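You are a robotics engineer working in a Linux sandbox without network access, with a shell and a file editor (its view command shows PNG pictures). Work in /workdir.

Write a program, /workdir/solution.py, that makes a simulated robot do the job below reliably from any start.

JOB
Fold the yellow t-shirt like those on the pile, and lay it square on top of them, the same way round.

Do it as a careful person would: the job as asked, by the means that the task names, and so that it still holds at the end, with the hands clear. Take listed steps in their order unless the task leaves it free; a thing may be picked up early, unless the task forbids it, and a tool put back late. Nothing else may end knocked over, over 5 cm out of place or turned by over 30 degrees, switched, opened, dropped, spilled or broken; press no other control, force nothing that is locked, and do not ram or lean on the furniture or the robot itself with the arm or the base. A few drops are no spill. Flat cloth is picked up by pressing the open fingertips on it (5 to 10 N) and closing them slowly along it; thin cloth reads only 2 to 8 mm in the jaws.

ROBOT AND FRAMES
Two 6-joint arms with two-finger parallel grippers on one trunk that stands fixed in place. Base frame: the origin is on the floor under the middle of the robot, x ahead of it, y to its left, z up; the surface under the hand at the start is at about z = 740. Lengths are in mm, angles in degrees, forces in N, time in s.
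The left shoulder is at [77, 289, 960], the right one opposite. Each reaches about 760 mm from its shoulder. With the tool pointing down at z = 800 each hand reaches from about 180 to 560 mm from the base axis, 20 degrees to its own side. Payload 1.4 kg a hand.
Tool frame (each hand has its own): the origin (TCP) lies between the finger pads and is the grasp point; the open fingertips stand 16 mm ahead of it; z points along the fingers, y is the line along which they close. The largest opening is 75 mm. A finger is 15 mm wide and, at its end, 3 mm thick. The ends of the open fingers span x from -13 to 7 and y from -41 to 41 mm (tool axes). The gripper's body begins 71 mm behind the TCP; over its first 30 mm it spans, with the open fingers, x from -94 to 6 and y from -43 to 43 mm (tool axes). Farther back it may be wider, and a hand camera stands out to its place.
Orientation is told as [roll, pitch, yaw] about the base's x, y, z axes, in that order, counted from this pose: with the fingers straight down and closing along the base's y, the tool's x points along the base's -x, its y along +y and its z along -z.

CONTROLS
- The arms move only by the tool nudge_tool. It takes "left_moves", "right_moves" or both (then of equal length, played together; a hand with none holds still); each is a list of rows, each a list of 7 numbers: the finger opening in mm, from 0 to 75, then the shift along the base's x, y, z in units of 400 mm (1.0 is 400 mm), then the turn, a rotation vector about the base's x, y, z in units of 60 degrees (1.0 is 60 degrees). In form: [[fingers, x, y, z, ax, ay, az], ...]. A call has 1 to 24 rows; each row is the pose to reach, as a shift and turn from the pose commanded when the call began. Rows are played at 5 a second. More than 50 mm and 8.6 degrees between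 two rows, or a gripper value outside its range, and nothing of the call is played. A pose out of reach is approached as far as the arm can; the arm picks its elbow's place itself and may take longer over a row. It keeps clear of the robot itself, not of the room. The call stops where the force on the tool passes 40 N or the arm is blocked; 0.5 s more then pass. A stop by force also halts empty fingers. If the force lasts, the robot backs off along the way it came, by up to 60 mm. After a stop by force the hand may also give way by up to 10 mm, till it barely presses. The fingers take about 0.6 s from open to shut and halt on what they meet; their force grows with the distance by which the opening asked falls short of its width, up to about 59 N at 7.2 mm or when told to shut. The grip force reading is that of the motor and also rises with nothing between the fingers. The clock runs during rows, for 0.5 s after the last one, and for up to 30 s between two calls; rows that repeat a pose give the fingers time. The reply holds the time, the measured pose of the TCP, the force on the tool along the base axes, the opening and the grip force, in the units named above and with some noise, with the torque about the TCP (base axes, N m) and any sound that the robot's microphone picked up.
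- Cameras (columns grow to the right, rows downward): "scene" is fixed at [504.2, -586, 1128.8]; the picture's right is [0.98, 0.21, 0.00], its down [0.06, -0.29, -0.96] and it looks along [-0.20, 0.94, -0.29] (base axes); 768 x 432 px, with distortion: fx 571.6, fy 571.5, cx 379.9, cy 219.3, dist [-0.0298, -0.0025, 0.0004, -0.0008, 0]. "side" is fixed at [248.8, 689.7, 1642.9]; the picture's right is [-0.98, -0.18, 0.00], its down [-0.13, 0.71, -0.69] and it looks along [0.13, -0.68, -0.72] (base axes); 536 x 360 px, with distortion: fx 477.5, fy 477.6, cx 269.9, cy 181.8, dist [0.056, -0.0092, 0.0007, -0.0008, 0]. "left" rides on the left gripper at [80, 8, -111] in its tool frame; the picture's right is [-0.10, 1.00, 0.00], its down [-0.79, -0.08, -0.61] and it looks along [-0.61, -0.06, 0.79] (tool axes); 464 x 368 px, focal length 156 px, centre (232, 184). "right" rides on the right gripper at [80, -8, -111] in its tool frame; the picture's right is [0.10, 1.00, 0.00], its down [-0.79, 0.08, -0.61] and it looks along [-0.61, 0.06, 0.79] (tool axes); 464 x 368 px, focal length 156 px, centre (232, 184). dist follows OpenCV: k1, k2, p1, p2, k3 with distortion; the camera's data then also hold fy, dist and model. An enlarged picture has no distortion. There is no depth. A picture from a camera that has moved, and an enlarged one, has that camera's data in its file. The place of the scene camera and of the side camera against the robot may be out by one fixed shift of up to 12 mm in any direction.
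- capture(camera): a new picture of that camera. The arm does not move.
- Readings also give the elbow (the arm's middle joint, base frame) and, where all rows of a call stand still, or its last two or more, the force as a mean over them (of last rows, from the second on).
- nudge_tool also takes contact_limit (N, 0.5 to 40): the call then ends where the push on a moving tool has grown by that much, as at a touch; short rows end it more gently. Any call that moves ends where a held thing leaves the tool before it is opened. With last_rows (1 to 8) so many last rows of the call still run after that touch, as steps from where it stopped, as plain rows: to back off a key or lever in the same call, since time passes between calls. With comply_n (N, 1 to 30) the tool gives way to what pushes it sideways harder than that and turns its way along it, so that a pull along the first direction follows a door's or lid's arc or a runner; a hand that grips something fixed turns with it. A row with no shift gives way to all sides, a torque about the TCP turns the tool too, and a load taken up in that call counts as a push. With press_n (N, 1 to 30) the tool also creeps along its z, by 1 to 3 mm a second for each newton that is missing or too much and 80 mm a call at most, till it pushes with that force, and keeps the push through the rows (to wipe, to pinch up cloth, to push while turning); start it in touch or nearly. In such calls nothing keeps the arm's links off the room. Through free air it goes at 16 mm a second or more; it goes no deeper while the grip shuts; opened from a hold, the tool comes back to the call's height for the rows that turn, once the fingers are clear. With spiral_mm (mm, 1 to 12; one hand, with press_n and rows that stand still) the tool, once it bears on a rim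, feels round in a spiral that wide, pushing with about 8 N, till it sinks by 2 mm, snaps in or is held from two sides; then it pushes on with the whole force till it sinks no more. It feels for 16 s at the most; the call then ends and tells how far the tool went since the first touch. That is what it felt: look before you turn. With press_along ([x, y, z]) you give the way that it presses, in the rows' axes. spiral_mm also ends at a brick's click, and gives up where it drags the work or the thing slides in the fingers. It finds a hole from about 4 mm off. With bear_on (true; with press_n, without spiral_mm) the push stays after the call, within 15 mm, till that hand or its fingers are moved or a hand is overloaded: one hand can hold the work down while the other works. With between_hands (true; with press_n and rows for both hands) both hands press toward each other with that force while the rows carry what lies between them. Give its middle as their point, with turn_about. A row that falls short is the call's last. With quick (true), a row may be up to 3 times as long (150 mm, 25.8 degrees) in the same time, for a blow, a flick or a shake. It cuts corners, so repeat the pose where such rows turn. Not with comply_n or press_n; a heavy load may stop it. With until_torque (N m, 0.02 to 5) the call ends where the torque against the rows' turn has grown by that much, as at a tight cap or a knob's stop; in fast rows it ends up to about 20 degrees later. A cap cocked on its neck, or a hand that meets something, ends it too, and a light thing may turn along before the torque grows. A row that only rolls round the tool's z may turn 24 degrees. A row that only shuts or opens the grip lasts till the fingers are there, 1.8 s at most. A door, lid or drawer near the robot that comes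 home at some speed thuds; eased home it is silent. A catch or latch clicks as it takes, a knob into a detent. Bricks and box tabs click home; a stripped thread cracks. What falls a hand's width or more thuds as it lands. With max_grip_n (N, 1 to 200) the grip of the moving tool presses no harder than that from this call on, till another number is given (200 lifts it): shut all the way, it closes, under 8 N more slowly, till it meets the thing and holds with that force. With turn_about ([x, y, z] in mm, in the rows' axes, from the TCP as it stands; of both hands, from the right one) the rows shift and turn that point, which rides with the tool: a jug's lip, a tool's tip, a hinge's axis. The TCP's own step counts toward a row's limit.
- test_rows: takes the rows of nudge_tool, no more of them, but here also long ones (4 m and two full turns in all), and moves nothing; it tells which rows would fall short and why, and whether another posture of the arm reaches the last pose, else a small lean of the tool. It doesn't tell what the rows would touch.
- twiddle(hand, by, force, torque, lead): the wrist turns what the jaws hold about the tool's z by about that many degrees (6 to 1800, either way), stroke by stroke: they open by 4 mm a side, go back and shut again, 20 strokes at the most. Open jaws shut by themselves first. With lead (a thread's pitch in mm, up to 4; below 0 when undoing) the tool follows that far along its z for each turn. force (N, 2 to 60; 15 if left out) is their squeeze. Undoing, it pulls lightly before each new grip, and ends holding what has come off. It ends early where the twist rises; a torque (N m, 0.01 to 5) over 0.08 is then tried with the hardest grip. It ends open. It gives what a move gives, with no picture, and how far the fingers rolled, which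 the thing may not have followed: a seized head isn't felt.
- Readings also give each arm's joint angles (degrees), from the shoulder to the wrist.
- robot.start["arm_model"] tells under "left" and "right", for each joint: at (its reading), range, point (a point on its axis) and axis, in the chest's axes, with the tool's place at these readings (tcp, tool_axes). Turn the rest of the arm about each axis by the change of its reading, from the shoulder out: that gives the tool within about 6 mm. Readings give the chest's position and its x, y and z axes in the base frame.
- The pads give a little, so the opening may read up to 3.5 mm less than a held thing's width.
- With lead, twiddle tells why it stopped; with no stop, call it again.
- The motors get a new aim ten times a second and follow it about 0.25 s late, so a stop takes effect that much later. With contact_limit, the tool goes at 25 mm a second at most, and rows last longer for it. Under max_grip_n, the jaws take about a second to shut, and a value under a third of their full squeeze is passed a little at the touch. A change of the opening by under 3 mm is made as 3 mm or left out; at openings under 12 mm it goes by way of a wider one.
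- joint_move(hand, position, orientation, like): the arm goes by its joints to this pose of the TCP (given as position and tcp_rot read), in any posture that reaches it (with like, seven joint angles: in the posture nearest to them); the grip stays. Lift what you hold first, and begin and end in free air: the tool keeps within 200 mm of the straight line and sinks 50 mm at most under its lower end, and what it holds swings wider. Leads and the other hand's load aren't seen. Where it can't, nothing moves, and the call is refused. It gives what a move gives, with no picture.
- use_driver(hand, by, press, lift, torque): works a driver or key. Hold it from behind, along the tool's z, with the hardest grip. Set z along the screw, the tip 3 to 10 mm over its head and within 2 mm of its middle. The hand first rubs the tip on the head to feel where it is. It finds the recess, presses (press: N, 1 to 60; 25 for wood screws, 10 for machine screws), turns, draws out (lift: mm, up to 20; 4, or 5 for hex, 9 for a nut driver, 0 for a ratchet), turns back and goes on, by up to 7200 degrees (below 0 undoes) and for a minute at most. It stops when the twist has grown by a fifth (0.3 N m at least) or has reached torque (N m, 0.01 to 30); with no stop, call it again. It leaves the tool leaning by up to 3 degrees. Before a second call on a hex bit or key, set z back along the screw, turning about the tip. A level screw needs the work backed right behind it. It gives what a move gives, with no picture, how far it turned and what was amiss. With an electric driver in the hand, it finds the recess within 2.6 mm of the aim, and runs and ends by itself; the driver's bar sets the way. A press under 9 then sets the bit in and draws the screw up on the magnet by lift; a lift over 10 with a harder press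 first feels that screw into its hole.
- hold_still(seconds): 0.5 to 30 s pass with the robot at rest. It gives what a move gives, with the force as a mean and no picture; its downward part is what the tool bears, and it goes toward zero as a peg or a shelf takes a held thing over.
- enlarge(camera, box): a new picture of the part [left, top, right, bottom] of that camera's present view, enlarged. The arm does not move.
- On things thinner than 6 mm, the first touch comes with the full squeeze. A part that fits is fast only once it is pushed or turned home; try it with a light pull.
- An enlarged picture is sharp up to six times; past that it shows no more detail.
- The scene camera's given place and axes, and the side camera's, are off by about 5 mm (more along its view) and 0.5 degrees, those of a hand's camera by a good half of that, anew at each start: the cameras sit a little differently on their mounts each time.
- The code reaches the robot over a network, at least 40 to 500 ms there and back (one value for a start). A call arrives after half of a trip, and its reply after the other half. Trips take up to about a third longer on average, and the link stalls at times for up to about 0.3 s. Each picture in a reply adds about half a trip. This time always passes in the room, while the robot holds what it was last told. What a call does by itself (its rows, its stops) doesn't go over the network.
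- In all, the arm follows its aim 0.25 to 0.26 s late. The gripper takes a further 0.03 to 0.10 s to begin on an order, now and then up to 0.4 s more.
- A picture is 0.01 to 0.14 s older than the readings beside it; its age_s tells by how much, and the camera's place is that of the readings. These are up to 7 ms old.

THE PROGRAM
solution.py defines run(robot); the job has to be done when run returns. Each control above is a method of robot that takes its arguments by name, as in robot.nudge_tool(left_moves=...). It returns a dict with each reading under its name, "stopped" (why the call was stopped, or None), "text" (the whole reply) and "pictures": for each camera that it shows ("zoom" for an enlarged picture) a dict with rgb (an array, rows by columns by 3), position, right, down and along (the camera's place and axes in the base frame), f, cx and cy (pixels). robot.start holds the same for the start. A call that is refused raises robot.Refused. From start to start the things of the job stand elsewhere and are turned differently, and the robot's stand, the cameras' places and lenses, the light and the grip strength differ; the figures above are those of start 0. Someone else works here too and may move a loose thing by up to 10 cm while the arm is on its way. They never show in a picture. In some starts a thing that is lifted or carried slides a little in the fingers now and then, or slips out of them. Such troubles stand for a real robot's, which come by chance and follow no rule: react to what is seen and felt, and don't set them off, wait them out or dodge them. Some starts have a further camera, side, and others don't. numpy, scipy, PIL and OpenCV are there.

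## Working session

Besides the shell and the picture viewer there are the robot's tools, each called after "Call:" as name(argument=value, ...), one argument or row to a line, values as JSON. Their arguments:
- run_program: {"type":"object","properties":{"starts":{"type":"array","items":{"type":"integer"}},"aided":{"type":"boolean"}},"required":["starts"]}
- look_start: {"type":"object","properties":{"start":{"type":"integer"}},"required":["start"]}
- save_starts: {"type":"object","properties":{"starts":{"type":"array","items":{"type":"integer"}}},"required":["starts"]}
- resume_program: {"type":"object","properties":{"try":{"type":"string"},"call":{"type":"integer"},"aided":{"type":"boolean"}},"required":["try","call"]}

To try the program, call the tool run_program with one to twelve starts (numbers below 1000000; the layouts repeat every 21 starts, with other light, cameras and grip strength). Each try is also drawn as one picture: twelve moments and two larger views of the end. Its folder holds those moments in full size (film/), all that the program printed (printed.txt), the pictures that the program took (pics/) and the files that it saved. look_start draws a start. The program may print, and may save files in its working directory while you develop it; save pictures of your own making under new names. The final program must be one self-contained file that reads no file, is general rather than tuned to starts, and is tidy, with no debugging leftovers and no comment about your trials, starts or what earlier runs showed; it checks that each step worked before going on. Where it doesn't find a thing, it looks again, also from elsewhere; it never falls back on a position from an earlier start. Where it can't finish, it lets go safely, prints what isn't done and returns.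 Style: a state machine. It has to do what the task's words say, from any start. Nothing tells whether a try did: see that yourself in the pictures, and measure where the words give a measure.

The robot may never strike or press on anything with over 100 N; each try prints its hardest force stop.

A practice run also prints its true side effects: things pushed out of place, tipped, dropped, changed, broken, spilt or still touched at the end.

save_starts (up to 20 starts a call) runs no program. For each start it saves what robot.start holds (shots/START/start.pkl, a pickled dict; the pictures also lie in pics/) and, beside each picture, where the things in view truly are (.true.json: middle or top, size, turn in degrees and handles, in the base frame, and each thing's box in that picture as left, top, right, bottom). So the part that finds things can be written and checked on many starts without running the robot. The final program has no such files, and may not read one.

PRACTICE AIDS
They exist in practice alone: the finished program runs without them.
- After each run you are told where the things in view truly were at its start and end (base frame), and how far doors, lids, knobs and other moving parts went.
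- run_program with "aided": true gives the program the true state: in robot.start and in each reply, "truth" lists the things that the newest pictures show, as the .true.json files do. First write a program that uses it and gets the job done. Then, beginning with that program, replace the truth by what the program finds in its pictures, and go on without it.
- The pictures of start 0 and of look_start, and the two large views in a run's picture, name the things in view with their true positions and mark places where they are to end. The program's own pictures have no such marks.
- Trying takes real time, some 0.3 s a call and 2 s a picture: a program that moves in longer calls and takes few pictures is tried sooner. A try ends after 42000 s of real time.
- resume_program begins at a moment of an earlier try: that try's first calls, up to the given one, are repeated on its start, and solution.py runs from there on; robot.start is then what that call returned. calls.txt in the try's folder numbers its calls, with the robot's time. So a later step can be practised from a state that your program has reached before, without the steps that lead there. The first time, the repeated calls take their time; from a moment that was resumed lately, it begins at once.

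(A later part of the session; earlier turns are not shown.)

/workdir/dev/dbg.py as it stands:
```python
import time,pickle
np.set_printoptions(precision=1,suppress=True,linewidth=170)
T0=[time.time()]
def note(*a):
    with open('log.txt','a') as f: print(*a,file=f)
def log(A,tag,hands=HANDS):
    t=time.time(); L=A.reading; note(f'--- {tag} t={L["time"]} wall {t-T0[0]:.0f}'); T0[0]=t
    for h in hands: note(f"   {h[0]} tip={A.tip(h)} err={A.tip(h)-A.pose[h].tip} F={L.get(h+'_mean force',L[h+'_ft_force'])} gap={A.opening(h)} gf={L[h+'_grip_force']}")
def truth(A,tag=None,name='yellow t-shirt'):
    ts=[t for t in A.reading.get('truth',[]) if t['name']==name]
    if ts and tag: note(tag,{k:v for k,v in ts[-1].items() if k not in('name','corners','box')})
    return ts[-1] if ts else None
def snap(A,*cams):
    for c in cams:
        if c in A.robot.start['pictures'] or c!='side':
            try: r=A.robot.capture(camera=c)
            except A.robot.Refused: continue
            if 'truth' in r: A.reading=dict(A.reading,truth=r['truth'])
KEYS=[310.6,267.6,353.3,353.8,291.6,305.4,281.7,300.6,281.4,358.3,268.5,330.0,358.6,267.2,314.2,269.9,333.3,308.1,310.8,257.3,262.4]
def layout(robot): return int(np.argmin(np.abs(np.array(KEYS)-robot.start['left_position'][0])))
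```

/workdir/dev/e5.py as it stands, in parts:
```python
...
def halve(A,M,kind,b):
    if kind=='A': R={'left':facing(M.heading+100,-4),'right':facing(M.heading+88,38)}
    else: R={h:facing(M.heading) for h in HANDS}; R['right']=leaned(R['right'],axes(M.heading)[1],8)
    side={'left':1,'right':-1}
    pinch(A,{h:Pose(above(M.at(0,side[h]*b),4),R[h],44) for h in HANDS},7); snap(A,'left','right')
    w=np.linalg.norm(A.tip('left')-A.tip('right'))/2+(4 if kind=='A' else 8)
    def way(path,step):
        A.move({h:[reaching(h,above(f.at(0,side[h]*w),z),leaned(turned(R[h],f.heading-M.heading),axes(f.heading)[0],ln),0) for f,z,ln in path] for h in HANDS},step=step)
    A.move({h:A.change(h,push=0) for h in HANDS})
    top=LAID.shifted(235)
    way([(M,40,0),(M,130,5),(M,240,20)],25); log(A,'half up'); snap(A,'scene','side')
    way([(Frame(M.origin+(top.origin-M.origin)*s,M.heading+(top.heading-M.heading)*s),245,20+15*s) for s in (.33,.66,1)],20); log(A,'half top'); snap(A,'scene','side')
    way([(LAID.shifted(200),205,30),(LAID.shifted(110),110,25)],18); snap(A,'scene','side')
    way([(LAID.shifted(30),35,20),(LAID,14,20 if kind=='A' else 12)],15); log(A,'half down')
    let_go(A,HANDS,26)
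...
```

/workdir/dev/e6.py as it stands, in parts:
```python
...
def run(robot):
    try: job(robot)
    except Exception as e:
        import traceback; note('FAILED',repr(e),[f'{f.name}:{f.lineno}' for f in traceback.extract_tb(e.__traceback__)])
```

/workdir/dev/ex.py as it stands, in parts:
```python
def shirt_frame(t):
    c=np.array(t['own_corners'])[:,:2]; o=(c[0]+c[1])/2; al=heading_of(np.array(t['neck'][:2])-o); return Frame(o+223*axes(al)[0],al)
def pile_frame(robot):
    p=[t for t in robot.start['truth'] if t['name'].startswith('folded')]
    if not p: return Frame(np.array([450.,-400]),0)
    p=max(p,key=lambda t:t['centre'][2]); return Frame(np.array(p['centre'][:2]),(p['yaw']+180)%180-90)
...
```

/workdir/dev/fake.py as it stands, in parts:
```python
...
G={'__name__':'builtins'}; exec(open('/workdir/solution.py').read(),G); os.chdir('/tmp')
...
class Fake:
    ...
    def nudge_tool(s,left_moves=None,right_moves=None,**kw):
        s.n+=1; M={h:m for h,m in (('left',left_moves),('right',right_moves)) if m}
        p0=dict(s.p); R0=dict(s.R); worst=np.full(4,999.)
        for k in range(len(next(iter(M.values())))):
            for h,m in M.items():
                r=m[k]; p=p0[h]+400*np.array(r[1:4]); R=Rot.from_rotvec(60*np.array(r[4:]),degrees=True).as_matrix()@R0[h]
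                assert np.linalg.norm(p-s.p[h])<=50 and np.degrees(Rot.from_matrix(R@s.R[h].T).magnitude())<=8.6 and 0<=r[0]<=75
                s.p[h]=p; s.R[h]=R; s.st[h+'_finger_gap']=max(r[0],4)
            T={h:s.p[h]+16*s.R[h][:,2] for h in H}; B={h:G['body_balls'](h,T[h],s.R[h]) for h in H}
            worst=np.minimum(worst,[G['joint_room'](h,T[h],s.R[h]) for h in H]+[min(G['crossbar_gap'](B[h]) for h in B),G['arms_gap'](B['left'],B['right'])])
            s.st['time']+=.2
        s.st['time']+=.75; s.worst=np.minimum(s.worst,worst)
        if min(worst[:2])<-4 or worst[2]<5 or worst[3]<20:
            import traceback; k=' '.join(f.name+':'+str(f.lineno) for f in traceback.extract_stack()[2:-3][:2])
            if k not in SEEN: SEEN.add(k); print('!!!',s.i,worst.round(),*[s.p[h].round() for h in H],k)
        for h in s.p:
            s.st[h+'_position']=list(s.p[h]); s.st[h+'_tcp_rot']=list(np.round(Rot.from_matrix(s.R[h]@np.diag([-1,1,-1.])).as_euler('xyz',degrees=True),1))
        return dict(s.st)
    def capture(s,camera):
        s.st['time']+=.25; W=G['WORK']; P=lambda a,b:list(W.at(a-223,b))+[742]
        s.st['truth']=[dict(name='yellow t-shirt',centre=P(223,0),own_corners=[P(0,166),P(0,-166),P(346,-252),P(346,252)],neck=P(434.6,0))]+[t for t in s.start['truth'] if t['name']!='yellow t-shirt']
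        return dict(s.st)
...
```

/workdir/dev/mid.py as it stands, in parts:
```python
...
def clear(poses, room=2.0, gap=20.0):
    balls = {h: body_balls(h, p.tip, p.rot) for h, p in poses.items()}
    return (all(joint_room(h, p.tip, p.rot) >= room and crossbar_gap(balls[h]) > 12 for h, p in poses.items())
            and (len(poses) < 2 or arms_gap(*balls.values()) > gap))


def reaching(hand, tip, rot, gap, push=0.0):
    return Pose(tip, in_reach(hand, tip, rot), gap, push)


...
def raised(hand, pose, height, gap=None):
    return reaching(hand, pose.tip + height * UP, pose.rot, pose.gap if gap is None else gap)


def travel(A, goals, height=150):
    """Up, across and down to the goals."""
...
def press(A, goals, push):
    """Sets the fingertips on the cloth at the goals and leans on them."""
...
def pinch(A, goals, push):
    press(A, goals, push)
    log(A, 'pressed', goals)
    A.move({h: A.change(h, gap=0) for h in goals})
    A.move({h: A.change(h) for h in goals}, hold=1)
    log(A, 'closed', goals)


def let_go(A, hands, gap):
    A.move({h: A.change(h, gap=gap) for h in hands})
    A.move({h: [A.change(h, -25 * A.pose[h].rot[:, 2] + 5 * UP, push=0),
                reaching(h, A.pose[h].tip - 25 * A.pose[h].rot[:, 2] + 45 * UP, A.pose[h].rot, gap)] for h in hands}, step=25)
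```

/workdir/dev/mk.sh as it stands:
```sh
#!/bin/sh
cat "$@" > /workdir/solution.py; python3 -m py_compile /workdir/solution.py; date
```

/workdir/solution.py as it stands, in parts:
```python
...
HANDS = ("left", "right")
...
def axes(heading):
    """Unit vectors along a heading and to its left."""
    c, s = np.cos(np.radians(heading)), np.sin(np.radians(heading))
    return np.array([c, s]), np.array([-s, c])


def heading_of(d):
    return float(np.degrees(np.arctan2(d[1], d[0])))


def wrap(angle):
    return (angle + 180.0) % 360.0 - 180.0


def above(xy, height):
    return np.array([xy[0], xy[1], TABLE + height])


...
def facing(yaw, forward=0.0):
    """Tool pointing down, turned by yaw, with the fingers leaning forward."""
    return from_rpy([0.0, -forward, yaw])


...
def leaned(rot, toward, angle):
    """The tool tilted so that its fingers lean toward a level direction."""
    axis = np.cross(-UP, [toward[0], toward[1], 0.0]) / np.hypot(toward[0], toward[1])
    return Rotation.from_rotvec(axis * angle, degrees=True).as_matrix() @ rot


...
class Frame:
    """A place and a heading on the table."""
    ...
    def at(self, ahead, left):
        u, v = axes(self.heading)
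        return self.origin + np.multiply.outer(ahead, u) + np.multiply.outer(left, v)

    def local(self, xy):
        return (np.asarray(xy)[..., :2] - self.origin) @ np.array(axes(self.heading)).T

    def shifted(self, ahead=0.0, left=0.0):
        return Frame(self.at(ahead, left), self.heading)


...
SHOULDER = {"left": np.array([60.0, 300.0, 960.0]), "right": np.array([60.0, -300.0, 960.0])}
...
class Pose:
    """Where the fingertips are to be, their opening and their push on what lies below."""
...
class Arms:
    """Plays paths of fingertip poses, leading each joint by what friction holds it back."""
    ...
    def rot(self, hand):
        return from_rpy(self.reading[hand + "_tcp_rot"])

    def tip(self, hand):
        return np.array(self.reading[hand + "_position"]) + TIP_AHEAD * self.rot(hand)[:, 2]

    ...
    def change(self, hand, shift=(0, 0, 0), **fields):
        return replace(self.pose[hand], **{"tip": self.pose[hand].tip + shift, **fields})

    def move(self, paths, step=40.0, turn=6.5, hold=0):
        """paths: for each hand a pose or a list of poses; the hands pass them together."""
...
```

View /workdir/dev/t.png

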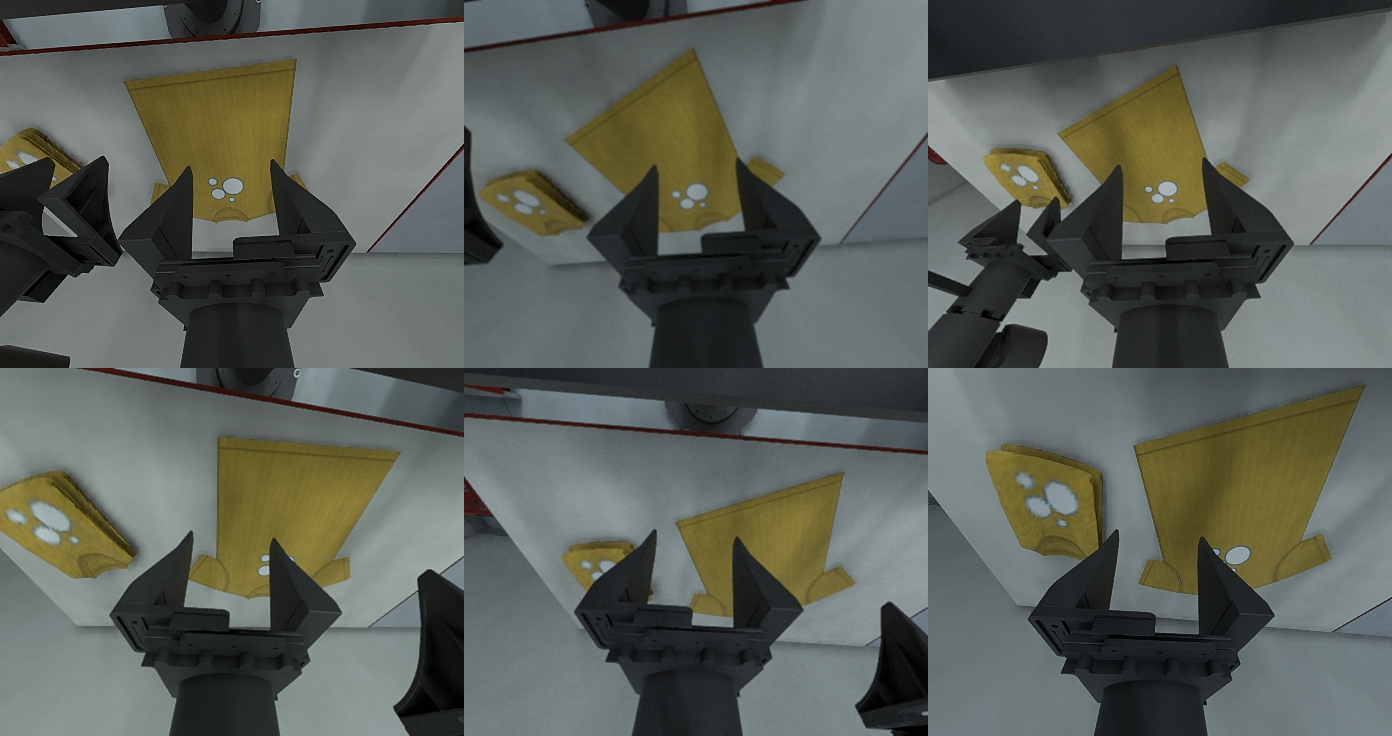

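```bash
cd /workdir; cat > dev/e7.py <<'E'
#        gap push hr  fold far
VAR={0:(44,7,208,220,398),1:(56,7,208,220,398),2:(68,7,208,220,398),
     3:(44,10,208,228,398),4:(56,10,208,228,398),5:(68,10,208,228,398),
     7:(56,7,195,220,385),9:(56,7,220,220,385),11:(56,5,208,228,385),
     15:(68,7,195,228,398),16:(68,7,220,228,398),20:(50,7,208,212,385)}
HALF=Frame(np.array([470.,140]),-50).shifted(-112)
STAGE=Frame(np.array([415.,-175]),-65)
SIDE={'left':1,'right':-1}
def mix(a,b,s): return Frame(a.origin+(b.origin-a.origin)*s,a.heading+wrap(b.heading-a.heading)*s)
def pile_now(A,F):
    ts=sorted([t for t in A.reading.get('truth',[]) if t['name'].startswith('folded')],key=lambda t:t['centre'][2])
    if not ts: return F
    note('pile want',F.origin,round(F.heading),'got',[(F.local(t['centre']),round(wrap(2*((t['yaw']+180)%180-90-F.heading))/2)) for t in ts])
    t=ts[-1]; return Frame(np.array(t['centre'][:2]),F.heading+wrap(2*((t['yaw']+180)%180-90-F.heading))/2)
def over(hand,xy,height,gap=75,back=40):
    az=heading_of(np.asarray(xy)-SHOULDER[hand][:2]); return reaching(hand,above(xy-back*axes(az)[0],height),facing(az),gap)
def drag(A,P,G,height,push=8):
    h='right'; az=[heading_of(f.origin-SHOULDER[h][:2]) for f in (P,G)]; turn=wrap(G.heading-P.heading); yaw=(az[0]+az[1]-turn)/2
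    path=[reaching(h,above(mix(P,G,s).origin,height),facing(yaw+turn*s),75,push) for s in np.linspace(0,1,7)]
    press(A,{h:path[0]},push); log(A,'drag pressed',[h])
    A.move({h:path[1:]},step=18,turn=4,hold=1); log(A,'dragged',[h])
    A.move({h:[A.change(h,push=0),raised(h,A.pose[h],50)]},step=25)
def halve(A,M,b=130):
    pinch(A,{h:reaching(h,above(M.at(0,SIDE[h]*b),2),facing(M.heading+90),40) for h in HANDS},7)
    w=np.linalg.norm(A.tip('left')-A.tip('right'))/2+4
    def way(path,step):
        A.move({h:[reaching(h,above(f.at(0,SIDE[h]*w),z),leaned(facing(f.heading+90),axes(f.heading)[0],ln),0) for f,z,ln in path] for h in HANDS},step=step)
    A.move({h:A.change(h,push=0) for h in HANDS})
    top=HALF.shifted(240)
    way([(M,40,0),(M,130,0),(M,245,0)],25); log(A,'half up')
    way([(mix(M,top,s),248,15*s) for s in (.25,.5,.75,1)],22); log(A,'half top'); snap(A,'scene','side')
    way([(HALF.shifted(200),205,22),(HALF.shifted(110),110,25),(HALF.shifted(30),35,25),(HALF,12,25)],18); log(A,'half down')
    let_go(A,HANDS,26)
def zig_rots(heading): return {'left':facing(heading,17),'right':facing(heading+180,17)}
def zigzag(A,S,P,V):
    gap,push,hr,fold,far=V; a={'left':12,'right':far-fold-4}
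    goals={h:Pose(above(S.at(a[h],-97),4),zig_rots(S.heading)[h],gap) for h in HANDS}
    travel(A,{h:raised(h,p,45) for h,p in goals.items()},90); snap(A,'left','right')
    pinch(A,goals,push)
    half=np.linalg.norm(A.tip('left')-A.tip('right'))/2+4; mid=(a['left']+a['right'])/2
    S=S.shifted(mid); Q=P.shifted(mid-(446-fold-4)/2)
    def line(path,step):
        A.move({h:[reaching(h,above(f.at(-SIDE[h]*half,t),z),leaned(zig_rots(f.heading)[h],axes(f.heading)[1],ln),0) for f,t,z,ln in path] for h in HANDS},step=step)
    A.move({h:A.change(h,push=0) for h in HANDS})
    top=hr-100+25; t0=top-(365-hr)-20; H=42
    line([(S,-85,40,0),(S,-60,130,5),(S,-50,230,12),(S,-45,365,25)],28); log(A,'up'); snap(A,'scene','side')
    line([(mix(S,Q,s),-45+(t0+45)*s,z,25) for s,z in ((.15,412),(.5,415),(.8,412),(1,365+H))],25); log(A,'over'); snap(A,'scene','side')
    line([(Q,top-(365-hr)/2-10,(365+hr)/2+H,25),(Q,top,hr+H,22)],22); log(A,'out'); snap(A,'scene','side')
    line([(Q,hr-100,hr-8+H,18),(Q,10,100+H,15)],18); snap(A,'scene','side')
    line([(Q,-65,30+H,15),(Q,-100,12+H,15)],15); log(A,'down')
    let_go(A,HANDS,24)
def job(robot):
    A=Arms(robot); k=layout(robot); V=VAR[k]; note(k,V); P0=pile_frame(robot); fold=V[3]
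    A.move({h:reaching(h,above([380,40+SIDE[h]*120],290),facing(0,12),75) for h in HANDS}); snap(A,'left','right')
    S=shirt_frame(truth(A,'start'))
    halve(A,S.shifted(fold-223))
    travel(A,{'left':over('left',HALF.at(110,0),250),'right':over('right',P0.origin,220)}); snap(A,'left','right')
    P0=pile_now(A,P0)
    drag(A,P0,STAGE,42)
    travel(A,{'right':over('right',STAGE.origin,220)}); snap(A,'right'); P=pile_now(A,STAGE); snap(A,'left')
    t=truth(A,'half'); c=np.array(t['own_corners'])[:,:2]; note('local',HALF.local(c).ravel(),HALF.local(t['neck']))
    nk=np.array(t['neck'][:2]); hd=heading_of(c[0]-c[1])-90; S=Frame(nk,hd).shifted(-(434.6-fold-4)); note('S',HALF.local(S.origin),hd)
    zigzag(A,S,P,V)
    travel(A,{'left':over('left',[400,250],200),'right':over('right',P.origin,220)}); snap(A,'right','scene','side'); P=pile_now(A,P)
    t=truth(A); note('on pile',P.local(np.array(t['own_corners'])).ravel(),P.local(t['neck']))
    drag(A,P,P0,54)
    travel(A,{'right':over('right',P0.origin,220)}); snap(A,'right','scene','side'); P=pile_now(A,P0)
    t=truth(A); note('at end',P.local(np.array(t['own_corners'])).ravel(),P.local(t['neck']))
def run(robot):
    try: job(robot)
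    except Exception as e:
        import traceback; note('FAILED',repr(e),[f'{f.name}:{f.lineno}' for f in traceback.extract_tb(e.__traceback__)])
E
python3 - <<'E'
s=open('/workdir/dev/fake.py').read()
a=s.index("        s.st['time']+=.25"); b=s.index("        return dict(s.st)\n    def enlarge")
s=s[:a]+'''        s.st['time']+=.25; s.caps+=1; W=G['HALF']; P=lambda a,b:list(W.at(a,b))+[742]
        s.st['truth']=s.start['truth'] if s.caps<3 else [dict(name='yellow t-shirt',centre=P(110,0),own_corners=[P(215,166),P(215,-166),P(120,-252),P(120,252)],neck=P(210,0))]
'''+s[b:]
open('/workdir/dev/fake.py','w').write(s)
E
dev/mk.sh dev/core.py dev/dbg.py dev/mid.py dev/ex.py dev/e7.py; rm -f /tmp/log.txt; python3 dev/fake.py 0 1 2 3 4 5 7 9 11 15 16 20; echo; grep -E "FAILED" /tmp/log.txt
```

```text
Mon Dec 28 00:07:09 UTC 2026
!!! 0 [  9.   4. -14.  65.] [496. 321. 760.] [281. 145. 759.] job:463 halve:439
!!! 0 [ 57.   4. -14.  92.] [496. 321. 760.] [281. 145. 759.] job:463 halve:440
0 108 [  4.   1. -14.  26.]; 1 109 [  4.   4. -18.  26.]; 2 106 [  4.   1. -15.  26.]; !!! 3 [45. 10. 72. 18.] [325. 152. 794.] [431.  29. 789.] job:470 zigzag:446
3 105 [  4.   2. -15.  18.]; 4 107 [  5.   4. -17.  18.]; 5 101 [  4.   3. -17.  18.]; !!! 7 [ 7.  7. 67. 18.] [320. 158. 795.] [423.  38. 789.] job:470 zigzag:445
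7 99 [  4.   1. -14.  13.]; 9 102 [  5.   3. -17.  13.]; !!! 11 [45. 20. 79. 18.] [337. 154. 752.] [432.  33. 744.] job:470 zigzag:451
11 106 [  4.   3. -17.   5.]; 15 109 [  4.   3. -17.  18.]; 16 96 [  4.   3. -17.  18.]; 20 102 [  4.   3. -17.  21.]; 
```

```bash
cd /workdir; python3 - <<'E'
s=open('dev/e7.py').read()
s=s.replace("np.array([470.,140]),-50","np.array([495.,135]),-50").replace("b=130","b=120")
s=s.replace("(HALF.shifted(30),35,25),(HALF,12,25)","(HALF.shifted(30),35,22),(HALF,12,20)")
s=s.replace("""def zig_rots(heading): return {'left':facing(heading,17),'right':facing(heading+180,17)}
""","""def pair(f,ahead,left,z,ln,gap):
    for apart in range(12,40,2):
        R={'left':facing(f.heading,apart),'right':facing(f.heading+180,apart)}
        ps={h:reaching(h,above(f.at(ahead[h],left),z),leaned(R[h],axes(f.heading)[1],ln),gap) for h in HANDS}
        if clear(ps,gap=34): break
    return ps
""")
s=s.replace("goals={h:Pose(above(S.at(a[h],-97),4),zig_rots(S.heading)[h],gap) for h in HANDS}","goals=pair(S,a,-97,4,0,gap); note('lean',[np.degrees(np.arccos(-p.rot[2,2])).round() for p in goals.values()])")
s=s.replace("""        A.move({h:[reaching(h,above(f.at(-SIDE[h]*half,t),z),leaned(zig_rots(f.heading)[h],axes(f.heading)[1],ln),0) for f,t,z,ln in path] for h in HANDS},step=step)""",
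"""        ps=[pair(f,{'left':-half,'right':half},t,z,ln,0) for f,t,z,ln in path]
        A.move({h:[p[h] for p in ps] for h in HANDS},step=step)""")
open('dev/e7.py','w').write(s)
E
dev/mk.sh dev/core.py dev/dbg.py dev/mid.py dev/ex.py dev/e7.py; rm -f /tmp/log.txt; python3 dev/fake.py 0 1 2 3 4 5 7 9 11 15 16 20; echo; grep -E "FAILED|lean" /tmp/log.txt | sed 's/np.float64//g' | tr '\n' ' '
```

```text
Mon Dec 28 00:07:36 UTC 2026
0 109 [ 4.  4. 19. 31.]; 1 110 [ 4.  4. 19. 31.]; 2 107 [ 4.  4. 18. 31.]; 3 106 [ 5.  2. 21. 31.]; 4 107 [ 5.  4. 20. 31.]; 5 102 [ 4.  3. 19. 30.]; 7 99 [ 4.  3. 18. 27.]; 9 101 [ 4.  3. 20. 27.]; 11 106 [ 5.  3. 20. 27.]; 15 110 [ 4.  4. 20. 31.]; 16 97 [ 4.  4. 20. 31.]; 20 102 [ 4.  4. 19. 35.]; 
lean [(18.0), (18.0)] lean [(18.0), (18.0)] lean [(18.0), (18.0)] lean [(20.0), (20.0)] lean [(20.0), (20.0)] lean [(20.0), (20.0)] lean [(20.0), (20.0)] lean [(20.0), (20.0)] lean [(22.0), (22.0)] lean [(20.0), (20.0)] lean [(20.0), (20.0)] lean [(20.0), (20.0)] 
```

Call:
run_program(
  starts=[0,1,2,3,4,5,7,9,11,15,16,20],
  aided=true,
)

```text
start 0: the program ran to its end; ended at 96 s after 50 calls; force stops 0; side effects: tee pile was pushed out of place; kid tee is still touched; picture: runs/011_start0/film.png
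truly, at the start (base frame, mm): yellow t-shirt middle [469.0, 71.0, 742.0], its own corners (two of the hem, then the upper outer ends) [[229.0, 225.0, 742.0], [247.0, -107.0, 742.0], [597.0, -175.0, 743.0], [571.0, 329.0, 743.0]], the middle of its top edge [672.0, 82.0, 742.0], 100% lying open; folded yellow t-shirt middle [460.0, -406.0, 771.0], turned -65.0 degrees; folded yellow t-shirt middle [457.0, -405.0, 750.0], turned -67.0 degrees
truly, at the end (base frame, mm): yellow t-shirt middle [416.0, -180.0, 787.0], its own corners (two of the hem, then the upper outer ends) [[540.0, -187.0, 762.0], [433.0, -280.0, 783.0], [448.0, -201.0, 783.0], [482.0, -133.0, 782.0]], the middle of its top edge [473.0, -281.0, 787.0], 34% lying open; folded yellow t-shirt middle [408.0, -184.0, 771.0], turned -136.0 degrees; folded yellow t-shirt middle [406.0, -179.0, 750.0], turned -139.0 degrees

start 1: the program ran to its end; ended at 101 s after 50 calls; force stops 0; side effects: tee pile was pushed out of place; kid tee is still touched; picture: runs/011_start1/film.png
truly, at the start (base frame, mm): yellow t-shirt middle [438.0, -22.0, 742.0], its own corners (two of the hem, then the upper outer ends) [[182.0, 103.0, 742.0], [238.0, -225.0, 742.0], [594.0, -252.0, 742.0], [508.0, 246.0, 743.0]], the middle of its top edge [638.0, 12.0, 742.0], 100% lying open; folded yellow t-shirt middle [479.0, -461.0, 771.0], turned -68.0 degrees; folded yellow t-shirt middle [476.0, -457.0, 750.0], turned -71.0 degrees
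truly, at the end (base frame, mm): yellow t-shirt middle [426.0, -177.0, 786.0], its own corners (two of the hem, then the upper outer ends) [[531.0, -157.0, 755.0], [407.0, -291.0, 794.0], [439.0, -190.0, 783.0], [508.0, -92.0, 741.0]], the middle of its top edge [482.0, -284.0, 783.0], 36% lying open; folded yellow t-shirt middle [419.0, -201.0, 771.0], turned -133.0 degrees; folded yellow t-shirt middle [417.0, -195.0, 750.0], turned -135.0 degrees

start 2: the program ran to its end; ended at 94 s after 50 calls; force stops 0; side effects: tee pile was pushed out of place; kid tee is still touched; picture: runs/011_start2/film.png
truly, at the start (base frame, mm): yellow t-shirt middle [509.0, 69.0, 742.0], its own corners (two of the hem, then the upper outer ends) [[323.0, 285.0, 742.0], [245.0, -38.0, 742.0], [562.0, -203.0, 743.0], [679.0, 288.0, 743.0]], the middle of its top edge [706.0, 22.0, 742.0], 100% lying open; folded yellow t-shirt middle [335.0, -360.0, 771.0], turned -66.0 degrees; folded yellow t-shirt middle [332.0, -359.0, 750.0], turned -68.0 degrees
truly, at the end (base frame, mm): yellow t-shirt middle [403.0, -152.0, 817.0], its own corners (two of the hem, then the upper outer ends) [[472.0, -160.0, 783.0], [474.0, -227.0, 826.0], [400.0, -212.0, 782.0], [412.0, -134.0, 782.0]], the middle of its top edge [507.0, -194.0, 813.0], 23% lying open; folded yellow t-shirt middle [406.0, -206.0, 771.0], turned -108.0 degrees; folded yellow t-shirt middle [404.0, -201.0, 750.0], turned -111.0 degrees

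start 3: the program ran to its end; ended at 59 s after 34 calls; force stops 0; side effects: tee pile was pushed out of place; kid tee is still touched; picture: runs/011_start3/film.png
truly, at the start (base frame, mm): yellow t-shirt middle [546.0, 49.0, 742.0], its own corners (two of the hem, then the upper outer ends) [[313.0, 213.0, 742.0], [317.0, -120.0, 742.0], [664.0, -202.0, 743.0], [658.0, 302.0, 743.0]], the middle of its top edge [749.0, 51.0, 742.0], 100% lying open; folded yellow t-shirt middle [378.0, -323.0, 771.0], turned -71.0 degrees; folded yellow t-shirt middle [376.0, -317.0, 750.0], turned -74.0 degrees
truly, at the end (base frame, mm): yellow t-shirt middle [577.0, 195.0, 758.0], its own corners (two of the hem, then the upper outer ends) [[644.0, 197.0, 742.0], [470.0, 240.0, 742.0], [629.0, 13.0, 741.0], [613.0, 284.0, 741.0]], the middle of its top edge [613.0, 191.0, 743.0], 34% lying open; folded yellow t-shirt middle [406.0, -209.0, 750.0], turned -96.0 degrees; folded yellow t-shirt middle [408.0, -208.0, 771.0], turned -94.0 degrees

start 4: the program ran to its end; ended at 58 s after 33 calls; force stops 0; side effects: tee pile was pushed out of place; kid tee is still touched; picture: runs/011_start4/film.png
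truly, at the start (base frame, mm): yellow t-shirt middle [501.0, 123.0, 742.0], its own corners (two of the hem, then the upper outer ends) [[299.0, 324.0, 742.0], [246.0, -5.0, 742.0], [575.0, -144.0, 743.0], [654.0, 354.0, 743.0]], the middle of its top edge [701.0, 91.0, 742.0], 100% lying open; folded yellow t-shirt middle [365.0, -300.0, 771.0], turned -57.0 degrees; folded yellow t-shirt middle [360.0, -301.0, 750.0], turned -59.0 degrees
truly, at the end (base frame, mm): yellow t-shirt middle [543.0, 152.0, 755.0], its own corners (two of the hem, then the upper outer ends) [[646.0, 157.0, 742.0], [485.0, 263.0, 742.0], [544.0, -8.0, 742.0], [612.0, 221.0, 754.0]], the middle of its top edge [623.0, 123.0, 750.0], 28% lying open; folded yellow t-shirt middle [415.0, -188.0, 750.0], turned -122.0 degrees; folded yellow t-shirt middle [417.0, -196.0, 771.0], turned -119.0 degrees

start 5: the program ran to its end; ended at 104 s after 51 calls; force stops 0; side effects: tee pile was pushed out of place; kid tee is still touched; picture: runs/011_start5/film.png
truly, at the start (base frame, mm): yellow t-shirt middle [492.0, 46.0, 742.0], its own corners (two of the hem, then the upper outer ends) [[278.0, 235.0, 742.0], [245.0, -96.0, 742.0], [581.0, -216.0, 743.0], [631.0, 286.0, 743.0]], the middle of its top edge [694.0, 26.0, 742.0], 100% lying open; folded yellow t-shirt middle [551.0, -382.0, 771.0], turned -108.0 degrees; folded yellow t-shirt middle [550.0, -377.0, 750.0], turned -110.0 degrees
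truly, at the end (base frame, mm): yellow t-shirt middle [419.0, -193.0, 793.0], its own corners (two of the hem, then the upper outer ends) [[505.0, -226.0, 783.0], [420.0, -304.0, 791.0], [404.0, -212.0, 791.0], [426.0, -182.0, 782.0]], the middle of its top edge [495.0, -269.0, 786.0], 33% lying open; folded yellow t-shirt middle [442.0, -203.0, 771.0], turned -130.0 degrees; folded yellow t-shirt middle [440.0, -197.0, 750.0], turned -133.0 degrees

start 7: the program ran to its end; ended at 104 s after 64 calls; force stops 0; side effects: none; picture: runs/011_start7/film.png
truly, at the start (base frame, mm): yellow t-shirt middle [473.0, 79.0, 742.0], its own corners (two of the hem, then the upper outer ends) [[238.0, 240.0, 742.0], [245.0, -93.0, 742.0], [593.0, -171.0, 743.0], [582.0, 334.0, 743.0]], the middle of its top edge [676.0, 83.0, 742.0], 100% lying open; folded yellow t-shirt middle [430.0, -318.0, 771.0], turned -117.0 degrees; folded yellow t-shirt middle [428.0, -309.0, 750.0], turned -120.0 degrees
truly, at the end (base frame, mm): yellow t-shirt middle [402.0, -292.0, 792.0], its own corners (two of the hem, then the upper outer ends) [[496.0, -297.0, 783.0], [406.0, -397.0, 795.0], [436.0, -296.0, 783.0], [410.0, -280.0, 782.0]], the middle of its top edge [493.0, -368.0, 783.0], 32% lying open; folded yellow t-shirt middle [414.0, -288.0, 771.0], turned -126.0 degrees; folded yellow t-shirt middle [412.0, -280.0, 750.0], turned -129.0 degrees

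start 9: the program ran to its end; ended at 102 s after 49 calls; force stops 0; side effects: tee pile was pushed out of place; kid tee is still touched; picture: runs/011_start9/film.png
truly, at the start (base frame, mm): yellow t-shirt middle [472.0, 26.0, 742.0], its own corners (two of the hem, then the upper outer ends) [[209.0, 136.0, 742.0], [284.0, -188.0, 742.0], [641.0, -194.0, 743.0], [527.0, 298.0, 743.0]], the middle of its top edge [670.0, 72.0, 742.0], 100% lying open; folded yellow t-shirt middle [426.0, -308.0, 771.0], turned -86.0 degrees; folded yellow t-shirt middle [427.0, -303.0, 750.0], turned -89.0 degrees
truly, at the end (base frame, mm): yellow t-shirt middle [413.0, -182.0, 786.0], its own corners (two of the hem, then the upper outer ends) [[547.0, -166.0, 742.0], [387.0, -286.0, 787.0], [452.0, -219.0, 783.0], [475.0, -98.0, 741.0]], the middle of its top edge [470.0, -280.0, 784.0], 36% lying open; folded yellow t-shirt middle [415.0, -192.0, 771.0], turned -138.0 degrees; folded yellow t-shirt middle [413.0, -187.0, 750.0], turned -141.0 degrees

start 11: the program ran to its end; ended at 103 s after 51 calls; force stops 0; side effects: tee pile was pushed out of place; kid tee is still touched; picture: runs/011_start11/film.png
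truly, at the start (base frame, mm): yellow t-shirt middle [507.0, 160.0, 742.0], its own corners (two of the hem, then the upper outer ends) [[230.0, 227.0, 742.0], [355.0, -81.0, 742.0], [708.0, -31.0, 742.0], [518.0, 437.0, 742.0]], the middle of its top edge [695.0, 236.0, 742.0], 100% lying open; folded yellow t-shirt middle [539.0, -257.0, 771.0], turned -78.0 degrees; folded yellow t-shirt middle [538.0, -248.0, 750.0], turned -81.0 degrees
truly, at the end (base frame, mm): yellow t-shirt middle [442.0, -202.0, 789.0], its own corners (two of the hem, then the upper outer ends) [[533.0, -151.0, 761.0], [488.0, -278.0, 789.0], [484.0, -215.0, 782.0], [446.0, -81.0, 741.0]], the middle of its top edge [531.0, -268.0, 783.0], 34% lying open; folded yellow t-shirt middle [452.0, -212.0, 771.0], turned -118.0 degrees; folded yellow t-shirt middle [451.0, -204.0, 750.0], turned -121.0 degrees

start 15: the program ran to its end; ended at 94 s after 50 calls; force stops 0; side effects: tee pile was pushed out of place; kid tee is still touched; picture: runs/011_start15/film.png
truly, at the start (base frame, mm): yellow t-shirt middle [515.0, -30.0, 742.0], its own corners (two of the hem, then the upper outer ends) [[267.0, 111.0, 742.0], [303.0, -220.0, 742.0], [656.0, -268.0, 743.0], [602.0, 234.0, 743.0]], the middle of its top edge [717.0, -8.0, 742.0], 100% lying open; folded yellow t-shirt middle [484.0, -490.0, 771.0], turned -69.0 degrees; folded yellow t-shirt middle [482.0, -487.0, 750.0], turned -71.0 degrees
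truly, at the end (base frame, mm): yellow t-shirt middle [410.0, -214.0, 796.0], its own corners (two of the hem, then the upper outer ends) [[517.0, -229.0, 783.0], [396.0, -326.0, 789.0], [443.0, -212.0, 783.0], [446.0, -157.0, 783.0]], the middle of its top edge [455.0, -307.0, 788.0], 30% lying open; folded yellow t-shirt middle [427.0, -198.0, 771.0], turned -134.0 degrees; folded yellow t-shirt middle [425.0, -191.0, 750.0], turned -136.0 degrees

start 16: the program ran to its end; ended at 51 s after 32 calls; force stops 0; side effects: tee pile was pushed out of place; kid tee is still touched; picture: runs/011_start16/film.png
truly, at the start (base frame, mm): yellow t-shirt middle [471.0, 116.0, 742.0], its own corners (two of the hem, then the upper outer ends) [[214.0, 239.0, 742.0], [272.0, -88.0, 742.0], [628.0, -112.0, 743.0], [540.0, 384.0, 743.0]], the middle of its top edge [671.0, 151.0, 742.0], 100% lying open; folded yellow t-shirt middle [344.0, -319.0, 771.0], turned -120.0 degrees; folded yellow t-shirt middle [342.0, -310.0, 750.0], turned -122.0 degrees
truly, at the end (base frame, mm): yellow t-shirt middle [554.0, 168.0, 755.0], its own corners (two of the hem, then the upper outer ends) [[647.0, 179.0, 743.0], [474.0, 259.0, 742.0], [566.0, 7.0, 741.0], [599.0, 231.0, 751.0]], the middle of its top edge [632.0, 155.0, 743.0], 28% lying open; folded yellow t-shirt middle [397.0, -180.0, 750.0], turned -154.0 degrees; folded yellow t-shirt middle [399.0, -183.0, 771.0], turned -152.0 degrees

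start 20: the program ran to its end; ended at 99 s after 49 calls; force stops 0; side effects: tee pile was pushed out of place; kid tee is still touched; picture: runs/011_start20/film.png
truly, at the start (base frame, mm): yellow t-shirt middle [463.0, -2.0, 742.0], its own corners (two of the hem, then the upper outer ends) [[190.0, 80.0, 742.0], [298.0, -235.0, 742.0], [654.0, -203.0, 743.0], [488.0, 273.0, 743.0]], the middle of its top edge [655.0, 64.0, 742.0], 100% lying open; folded yellow t-shirt middle [444.0, -389.0, 771.0], turned -95.0 degrees; folded yellow t-shirt middle [442.0, -390.0, 750.0], turned -97.0 degrees
truly, at the end (base frame, mm): yellow t-shirt middle [403.0, -181.0, 789.0], its own corners (two of the hem, then the upper outer ends) [[515.0, -183.0, 784.0], [417.0, -275.0, 783.0], [427.0, -191.0, 783.0], [441.0, -164.0, 783.0]], the middle of its top edge [465.0, -285.0, 783.0], 34% lying open; folded yellow t-shirt middle [413.0, -195.0, 771.0], turned -142.0 degrees; folded yellow t-shirt middle [411.0, -190.0, 750.0], turned -145.0 degrees
```

```bash
cd /workdir; grep -H -E "FAILED" runs/011_start*/log.txt | cut -c1-200; cat runs/011_start0/log.txt | cut -c1-220; tail -3 runs/011_start0/calls.txt | cut -c1-600; python3 dev/rw.py 4 500,130,-50,220,300,1.7 $(for s in 0 1 2 3 4 5 7 9 11 15 16 20; do echo 011_start$s:left:1; done)
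```

```text
runs/011_start0/log.txt:FAILED Halted('a pose was out of reach') ['run:483', 'job:476', 'zigzag:463', 'line:456', 'move:240', 'play:267']
runs/011_start1/log.txt:FAILED Halted('a pose was out of reach') ['run:483', 'job:476', 'zigzag:463', 'line:456', 'move:240', 'play:267']
runs/011_start11/log.txt:FAILED Halted('a pose was out of reach') ['run:483', 'job:476', 'zigzag:464', 'let_go:374', 'move:240', 'play:267']
runs/011_start15/log.txt:FAILED Halted('a pose was out of reach') ['run:483', 'job:476', 'zigzag:463', 'line:456', 'move:240', 'play:267']
runs/011_start16/log.txt:FAILED Halted('stopped in row 10 (right hand): the arm was blocked; the commanded pose is now the measured one') ['run:483', 'job:476', 'zigzag:451', 'pinch:366', 'press:359',
runs/011_start2/log.txt:FAILED Halted('a pose was out of reach') ['run:483', 'job:476', 'zigzag:463', 'line:456', 'move:240', 'play:267']
runs/011_start20/log.txt:FAILED Halted('a pose was out of reach') ['run:483', 'job:476', 'zigzag:463', 'line:456', 'move:240', 'play:267']
runs/011_start3/log.txt:FAILED Halted('stopped in row 7 (right hand): the arm was blocked; the commanded pose is now the measured one') ['run:483', 'job:476', 'zigzag:451', 'pinch:366', 'press:361', '
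runs/011_start4/log.txt:FAILED Halted('stopped in row 9 (right hand): the arm was blocked; the commanded pose is now the measured one') ['run:483', 'job:476', 'zigzag:451', 'pinch:366', 'press:359', '
runs/011_start5/log.txt:FAILED Halted('a pose was out of reach') ['run:483', 'job:476', 'zigzag:464', 'let_go:375', 'move:240', 'play:267']
runs/011_start9/log.txt:FAILED Halted('a pose was out of reach') ['run:483', 'job:476', 'zigzag:463', 'line:456', 'move:240', 'play:267']
0 (44, 7, 208, 220, 398)
start {'centre': [469.0, 71.0, 742.0], 'top_z': 748.0, 'own_corners': [[229.0, 225.0, 742.0], [247.0, -107.0, 742.0], [597.0, -175.0, 743.0], [571.0, 329.0, 743.0]], 'lies_open': 1.0, 'neck': [672.0, 82.0, 742.0]}
--- pressed t=9.6 wall 36
   l tip=[450.3 191.6 739.6] err=[-3.9  2.4 -2.4] F=[-3.0, 0.3, 11.3] gap=40.0 gf=0.2
   r tip=[461.2 -50.5 744.4] err=[-4.2 -1.9  2.4] F=[0.5, 1.7, 11.7] gap=40.0 gf=0.0
--- closed t=16.5 wall 252
   l tip=[453.8 189.7 739.2] err=[-0.4  0.4 -2.8] F=[-4.97, 0.91, 10.57] gap=3.3 gf=59.3
   r tip=[463.5 -50.6 744.4] err=[-1.9 -2.   2.4] F=[-1.29, -0.85, 12.4] gap=3.7 gf=21.8
--- half up t=20.4 wall 117
   l tip=[450.  193.4 984.1] err=[-1.2 -1.4 -0.9] F=[-0.1, -2.0, -2.8] gap=3.3 gf=59.1
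   r tip=[465.6 -51.5 982.9] err=[ 1.3  1.9 -2.1] F=[0.0, -0.2, -2.9] gap=3.7 gf=21.0
--- half top t=23.9 wall 88
   l tip=[665.8 115.2 984. ] err=[-6.7 -1.6 -4. ] F=[-14.3, 2.3, -3.0] gap=3.3 gf=59.1
   r tip=[482.4 -40.6 989.4] err=[0.4 2.3 1.4] F=[-0.4, -0.5, 1.2] gap=3.7 gf=21.3
--- half down t=29.8 wall 138
   l tip=[515.5 298.3 750. ] err=[-2.7 -2.3 -2. ] F=[5.8, 0.4, -0.5] gap=3.3 gf=58.7
   r tip=[332.  144.9 756.7] err=[4.2 4.  4.7] F=[-5.3, -13.7, 2.7] gap=3.7 gf=21.4
pile want [ 460. -406.] 25 got [(array([-2.3,  2.2]), -2), (array([0., 0.]), 0)]
--- drag pressed t=44.4 wall 58
   r tip=[ 459.1 -404.5  775.5] err=[-1.8  2.4 -6.5] F=[2.9, -0.7, 9.9] gap=74.7 gf=0.1
--- dragged t=50.9 wall 26
   r tip=[ 410.8 -190.6  774.5] err=[ -4.2 -15.6  -7.5] F=[6.68, -2.35, 4.82] gap=74.7 gf=0.4
pile want [ 415. -175.] -65 got [(array([-1.6, -8.1]), 17), (array([ 4.7, -8.8]), 19)]
half {'centre': [475.0, 158.0, 748.0], 'top_z': 771.0, 'own_corners': [[638.0, 181.0, 744.0], [453.0, 57.0, 741.0], [348.0, 43.0, 741.0], [613.0, 263.0, 741.0]], 'lies_open': 0.5, 'neck': [552.0, 73.0, 744.0]}
local [ 168.7  139.1  144.8  -82.3   88.  -171.7   89.8  172.7] [196.1   3.8]
S [-13.2  26.4] -56.16722846147338
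lean [np.float64(18.0), np.float64(18.0)]
--- pressed t=67.4 wall 72
   l tip=[359.6 184.7 742.6] err=[-5.9  2.9 -1.4] F=[-2.0, 0.6, 13.0] gap=43.3 gf=0.1
   r tip=[452.6  51.9 746.9] err=[0.1 2.  2.9] F=[4.0, 3.6, 12.8] gap=43.7 gf=0.0
--- closed t=74.3 wall 108
   l tip=[364.  183.5 742.3] err=[-1.6  1.7 -1.7] F=[-1.23, 0.58, 11.96] gap=4.1 gf=7.5
   r tip=[449.   50.5 746.4] err=[-3.5  0.6  2.4] F=[5.62, 4.46, 13.57] gap=7.0 gf=11.2
--- up t=79.6 wall 105
   l tip=[ 403.2  213.  1098.6] err=[ 0.2 -1.5 -6.4] F=[-5.1, 4.0, -6.7] gap=2.2 gf=59.4
   r tip=[ 496.2   76.5 1099.4] err=[ 0.9 -0.2 -5.6] F=[-0.5, 0.2, -3.6] gap=3.3 gf=58.8
--- over t=84.5 wall 95
   l tip=[ 306.  -141.  1140.9] err=[-1.2 -0.1 -6.1] F=[-2.3, 10.6, -8.8] gap=2.2 gf=58.9
   r tip=[ 418.1 -259.8 1144.3] err=[-4.4  0.5 -2.7] F=[4.5, 1.0, 6.3] gap=3.3 gf=59.0
--- out t=88.7 wall 78
   l tip=[434.8 -19.4 987.4] err=[ 0.2 -1.4 -2.6] F=[-8.3, 9.5, -6.0] gap=2.2 gf=59.0
   r tip=[ 548.1 -137.8  986.9] err=[-1.7 -0.4 -3.1] F=[-12.4, -2.8, -5.4] gap=3.3 gf=58.7
FAILED Halted('a pose was out of reach') ['run:483', 'job:476', 'zigzag:463', 'line:456', 'move:240', 'play:267']
48 92.3 s capture
49 92.7 s capture
50 95.8 s nudge_tool
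```

View /workdir/dev/t.png

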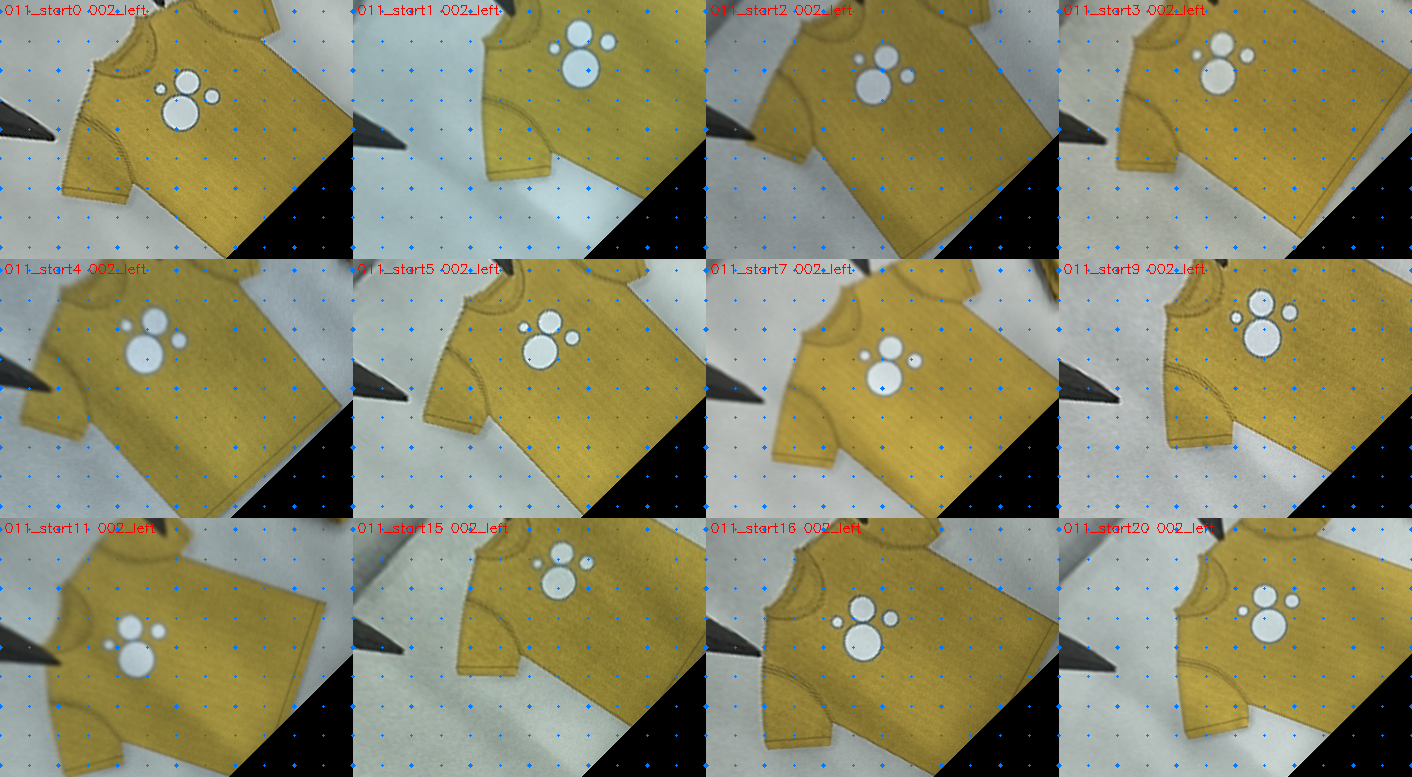

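```bash
cd /workdir; python3 dev/rw.py 4 500,130,-50,220,300,1.7 $(for s in 0 1 2 3 4 5 7 9 11 15 16 20; do echo 011_start$s:left:2; done); grep -h "^local" runs/011_start*/log.txt
```

```text
local [ 168.7  139.1  144.8  -82.3   88.  -171.7   89.8  172.7] [196.1   3.8]
local [ 165.9  146.7  147.1 -109.1   93.8 -164.9  106.7  166.3] [201.3 -14.9]
local [ 181.9  175.   137.8  -84.3  121.9 -153.2  139.9  209. ] [209.   26.9]
local [ 182.8  163.8  151.9  -83.1   71.3 -159.    98.8  183.4] [185.    1.4]
local [167.9 172.4  -5.2  98.3 242.6   0.1  98.9 174.2] [176.6 145.5]
local [ 181.2  158.7  179.1 -134.7  107.4 -190.6   99.6  182.8] [204.7  11. ]
local [ 148.2  170.7  136.8 -113.5  106.6 -157.3  134.6  171.6] [207.   9.]
local [159.2 149.6  22.3  26.9 300.3  30.   71.1 175.3] [146.2 120.1]
local [177.6 174.7  -0.4 124.3 236.1 -15.4 117.4 190. ] [193.9 134.9]
local [ 146.7  154.9  177.1 -110.7  108.2 -167.8   91.9  181.4] [204.2   8.8]
local [ 140.3  162.9  143.9 -120.7  104.7 -176.7  100.7  170.1] [192.9  -0. ]
local [ 194.   133.5  137.9 -117.    88.8 -172.4   94.   165.2] [209.  -13.5]
```

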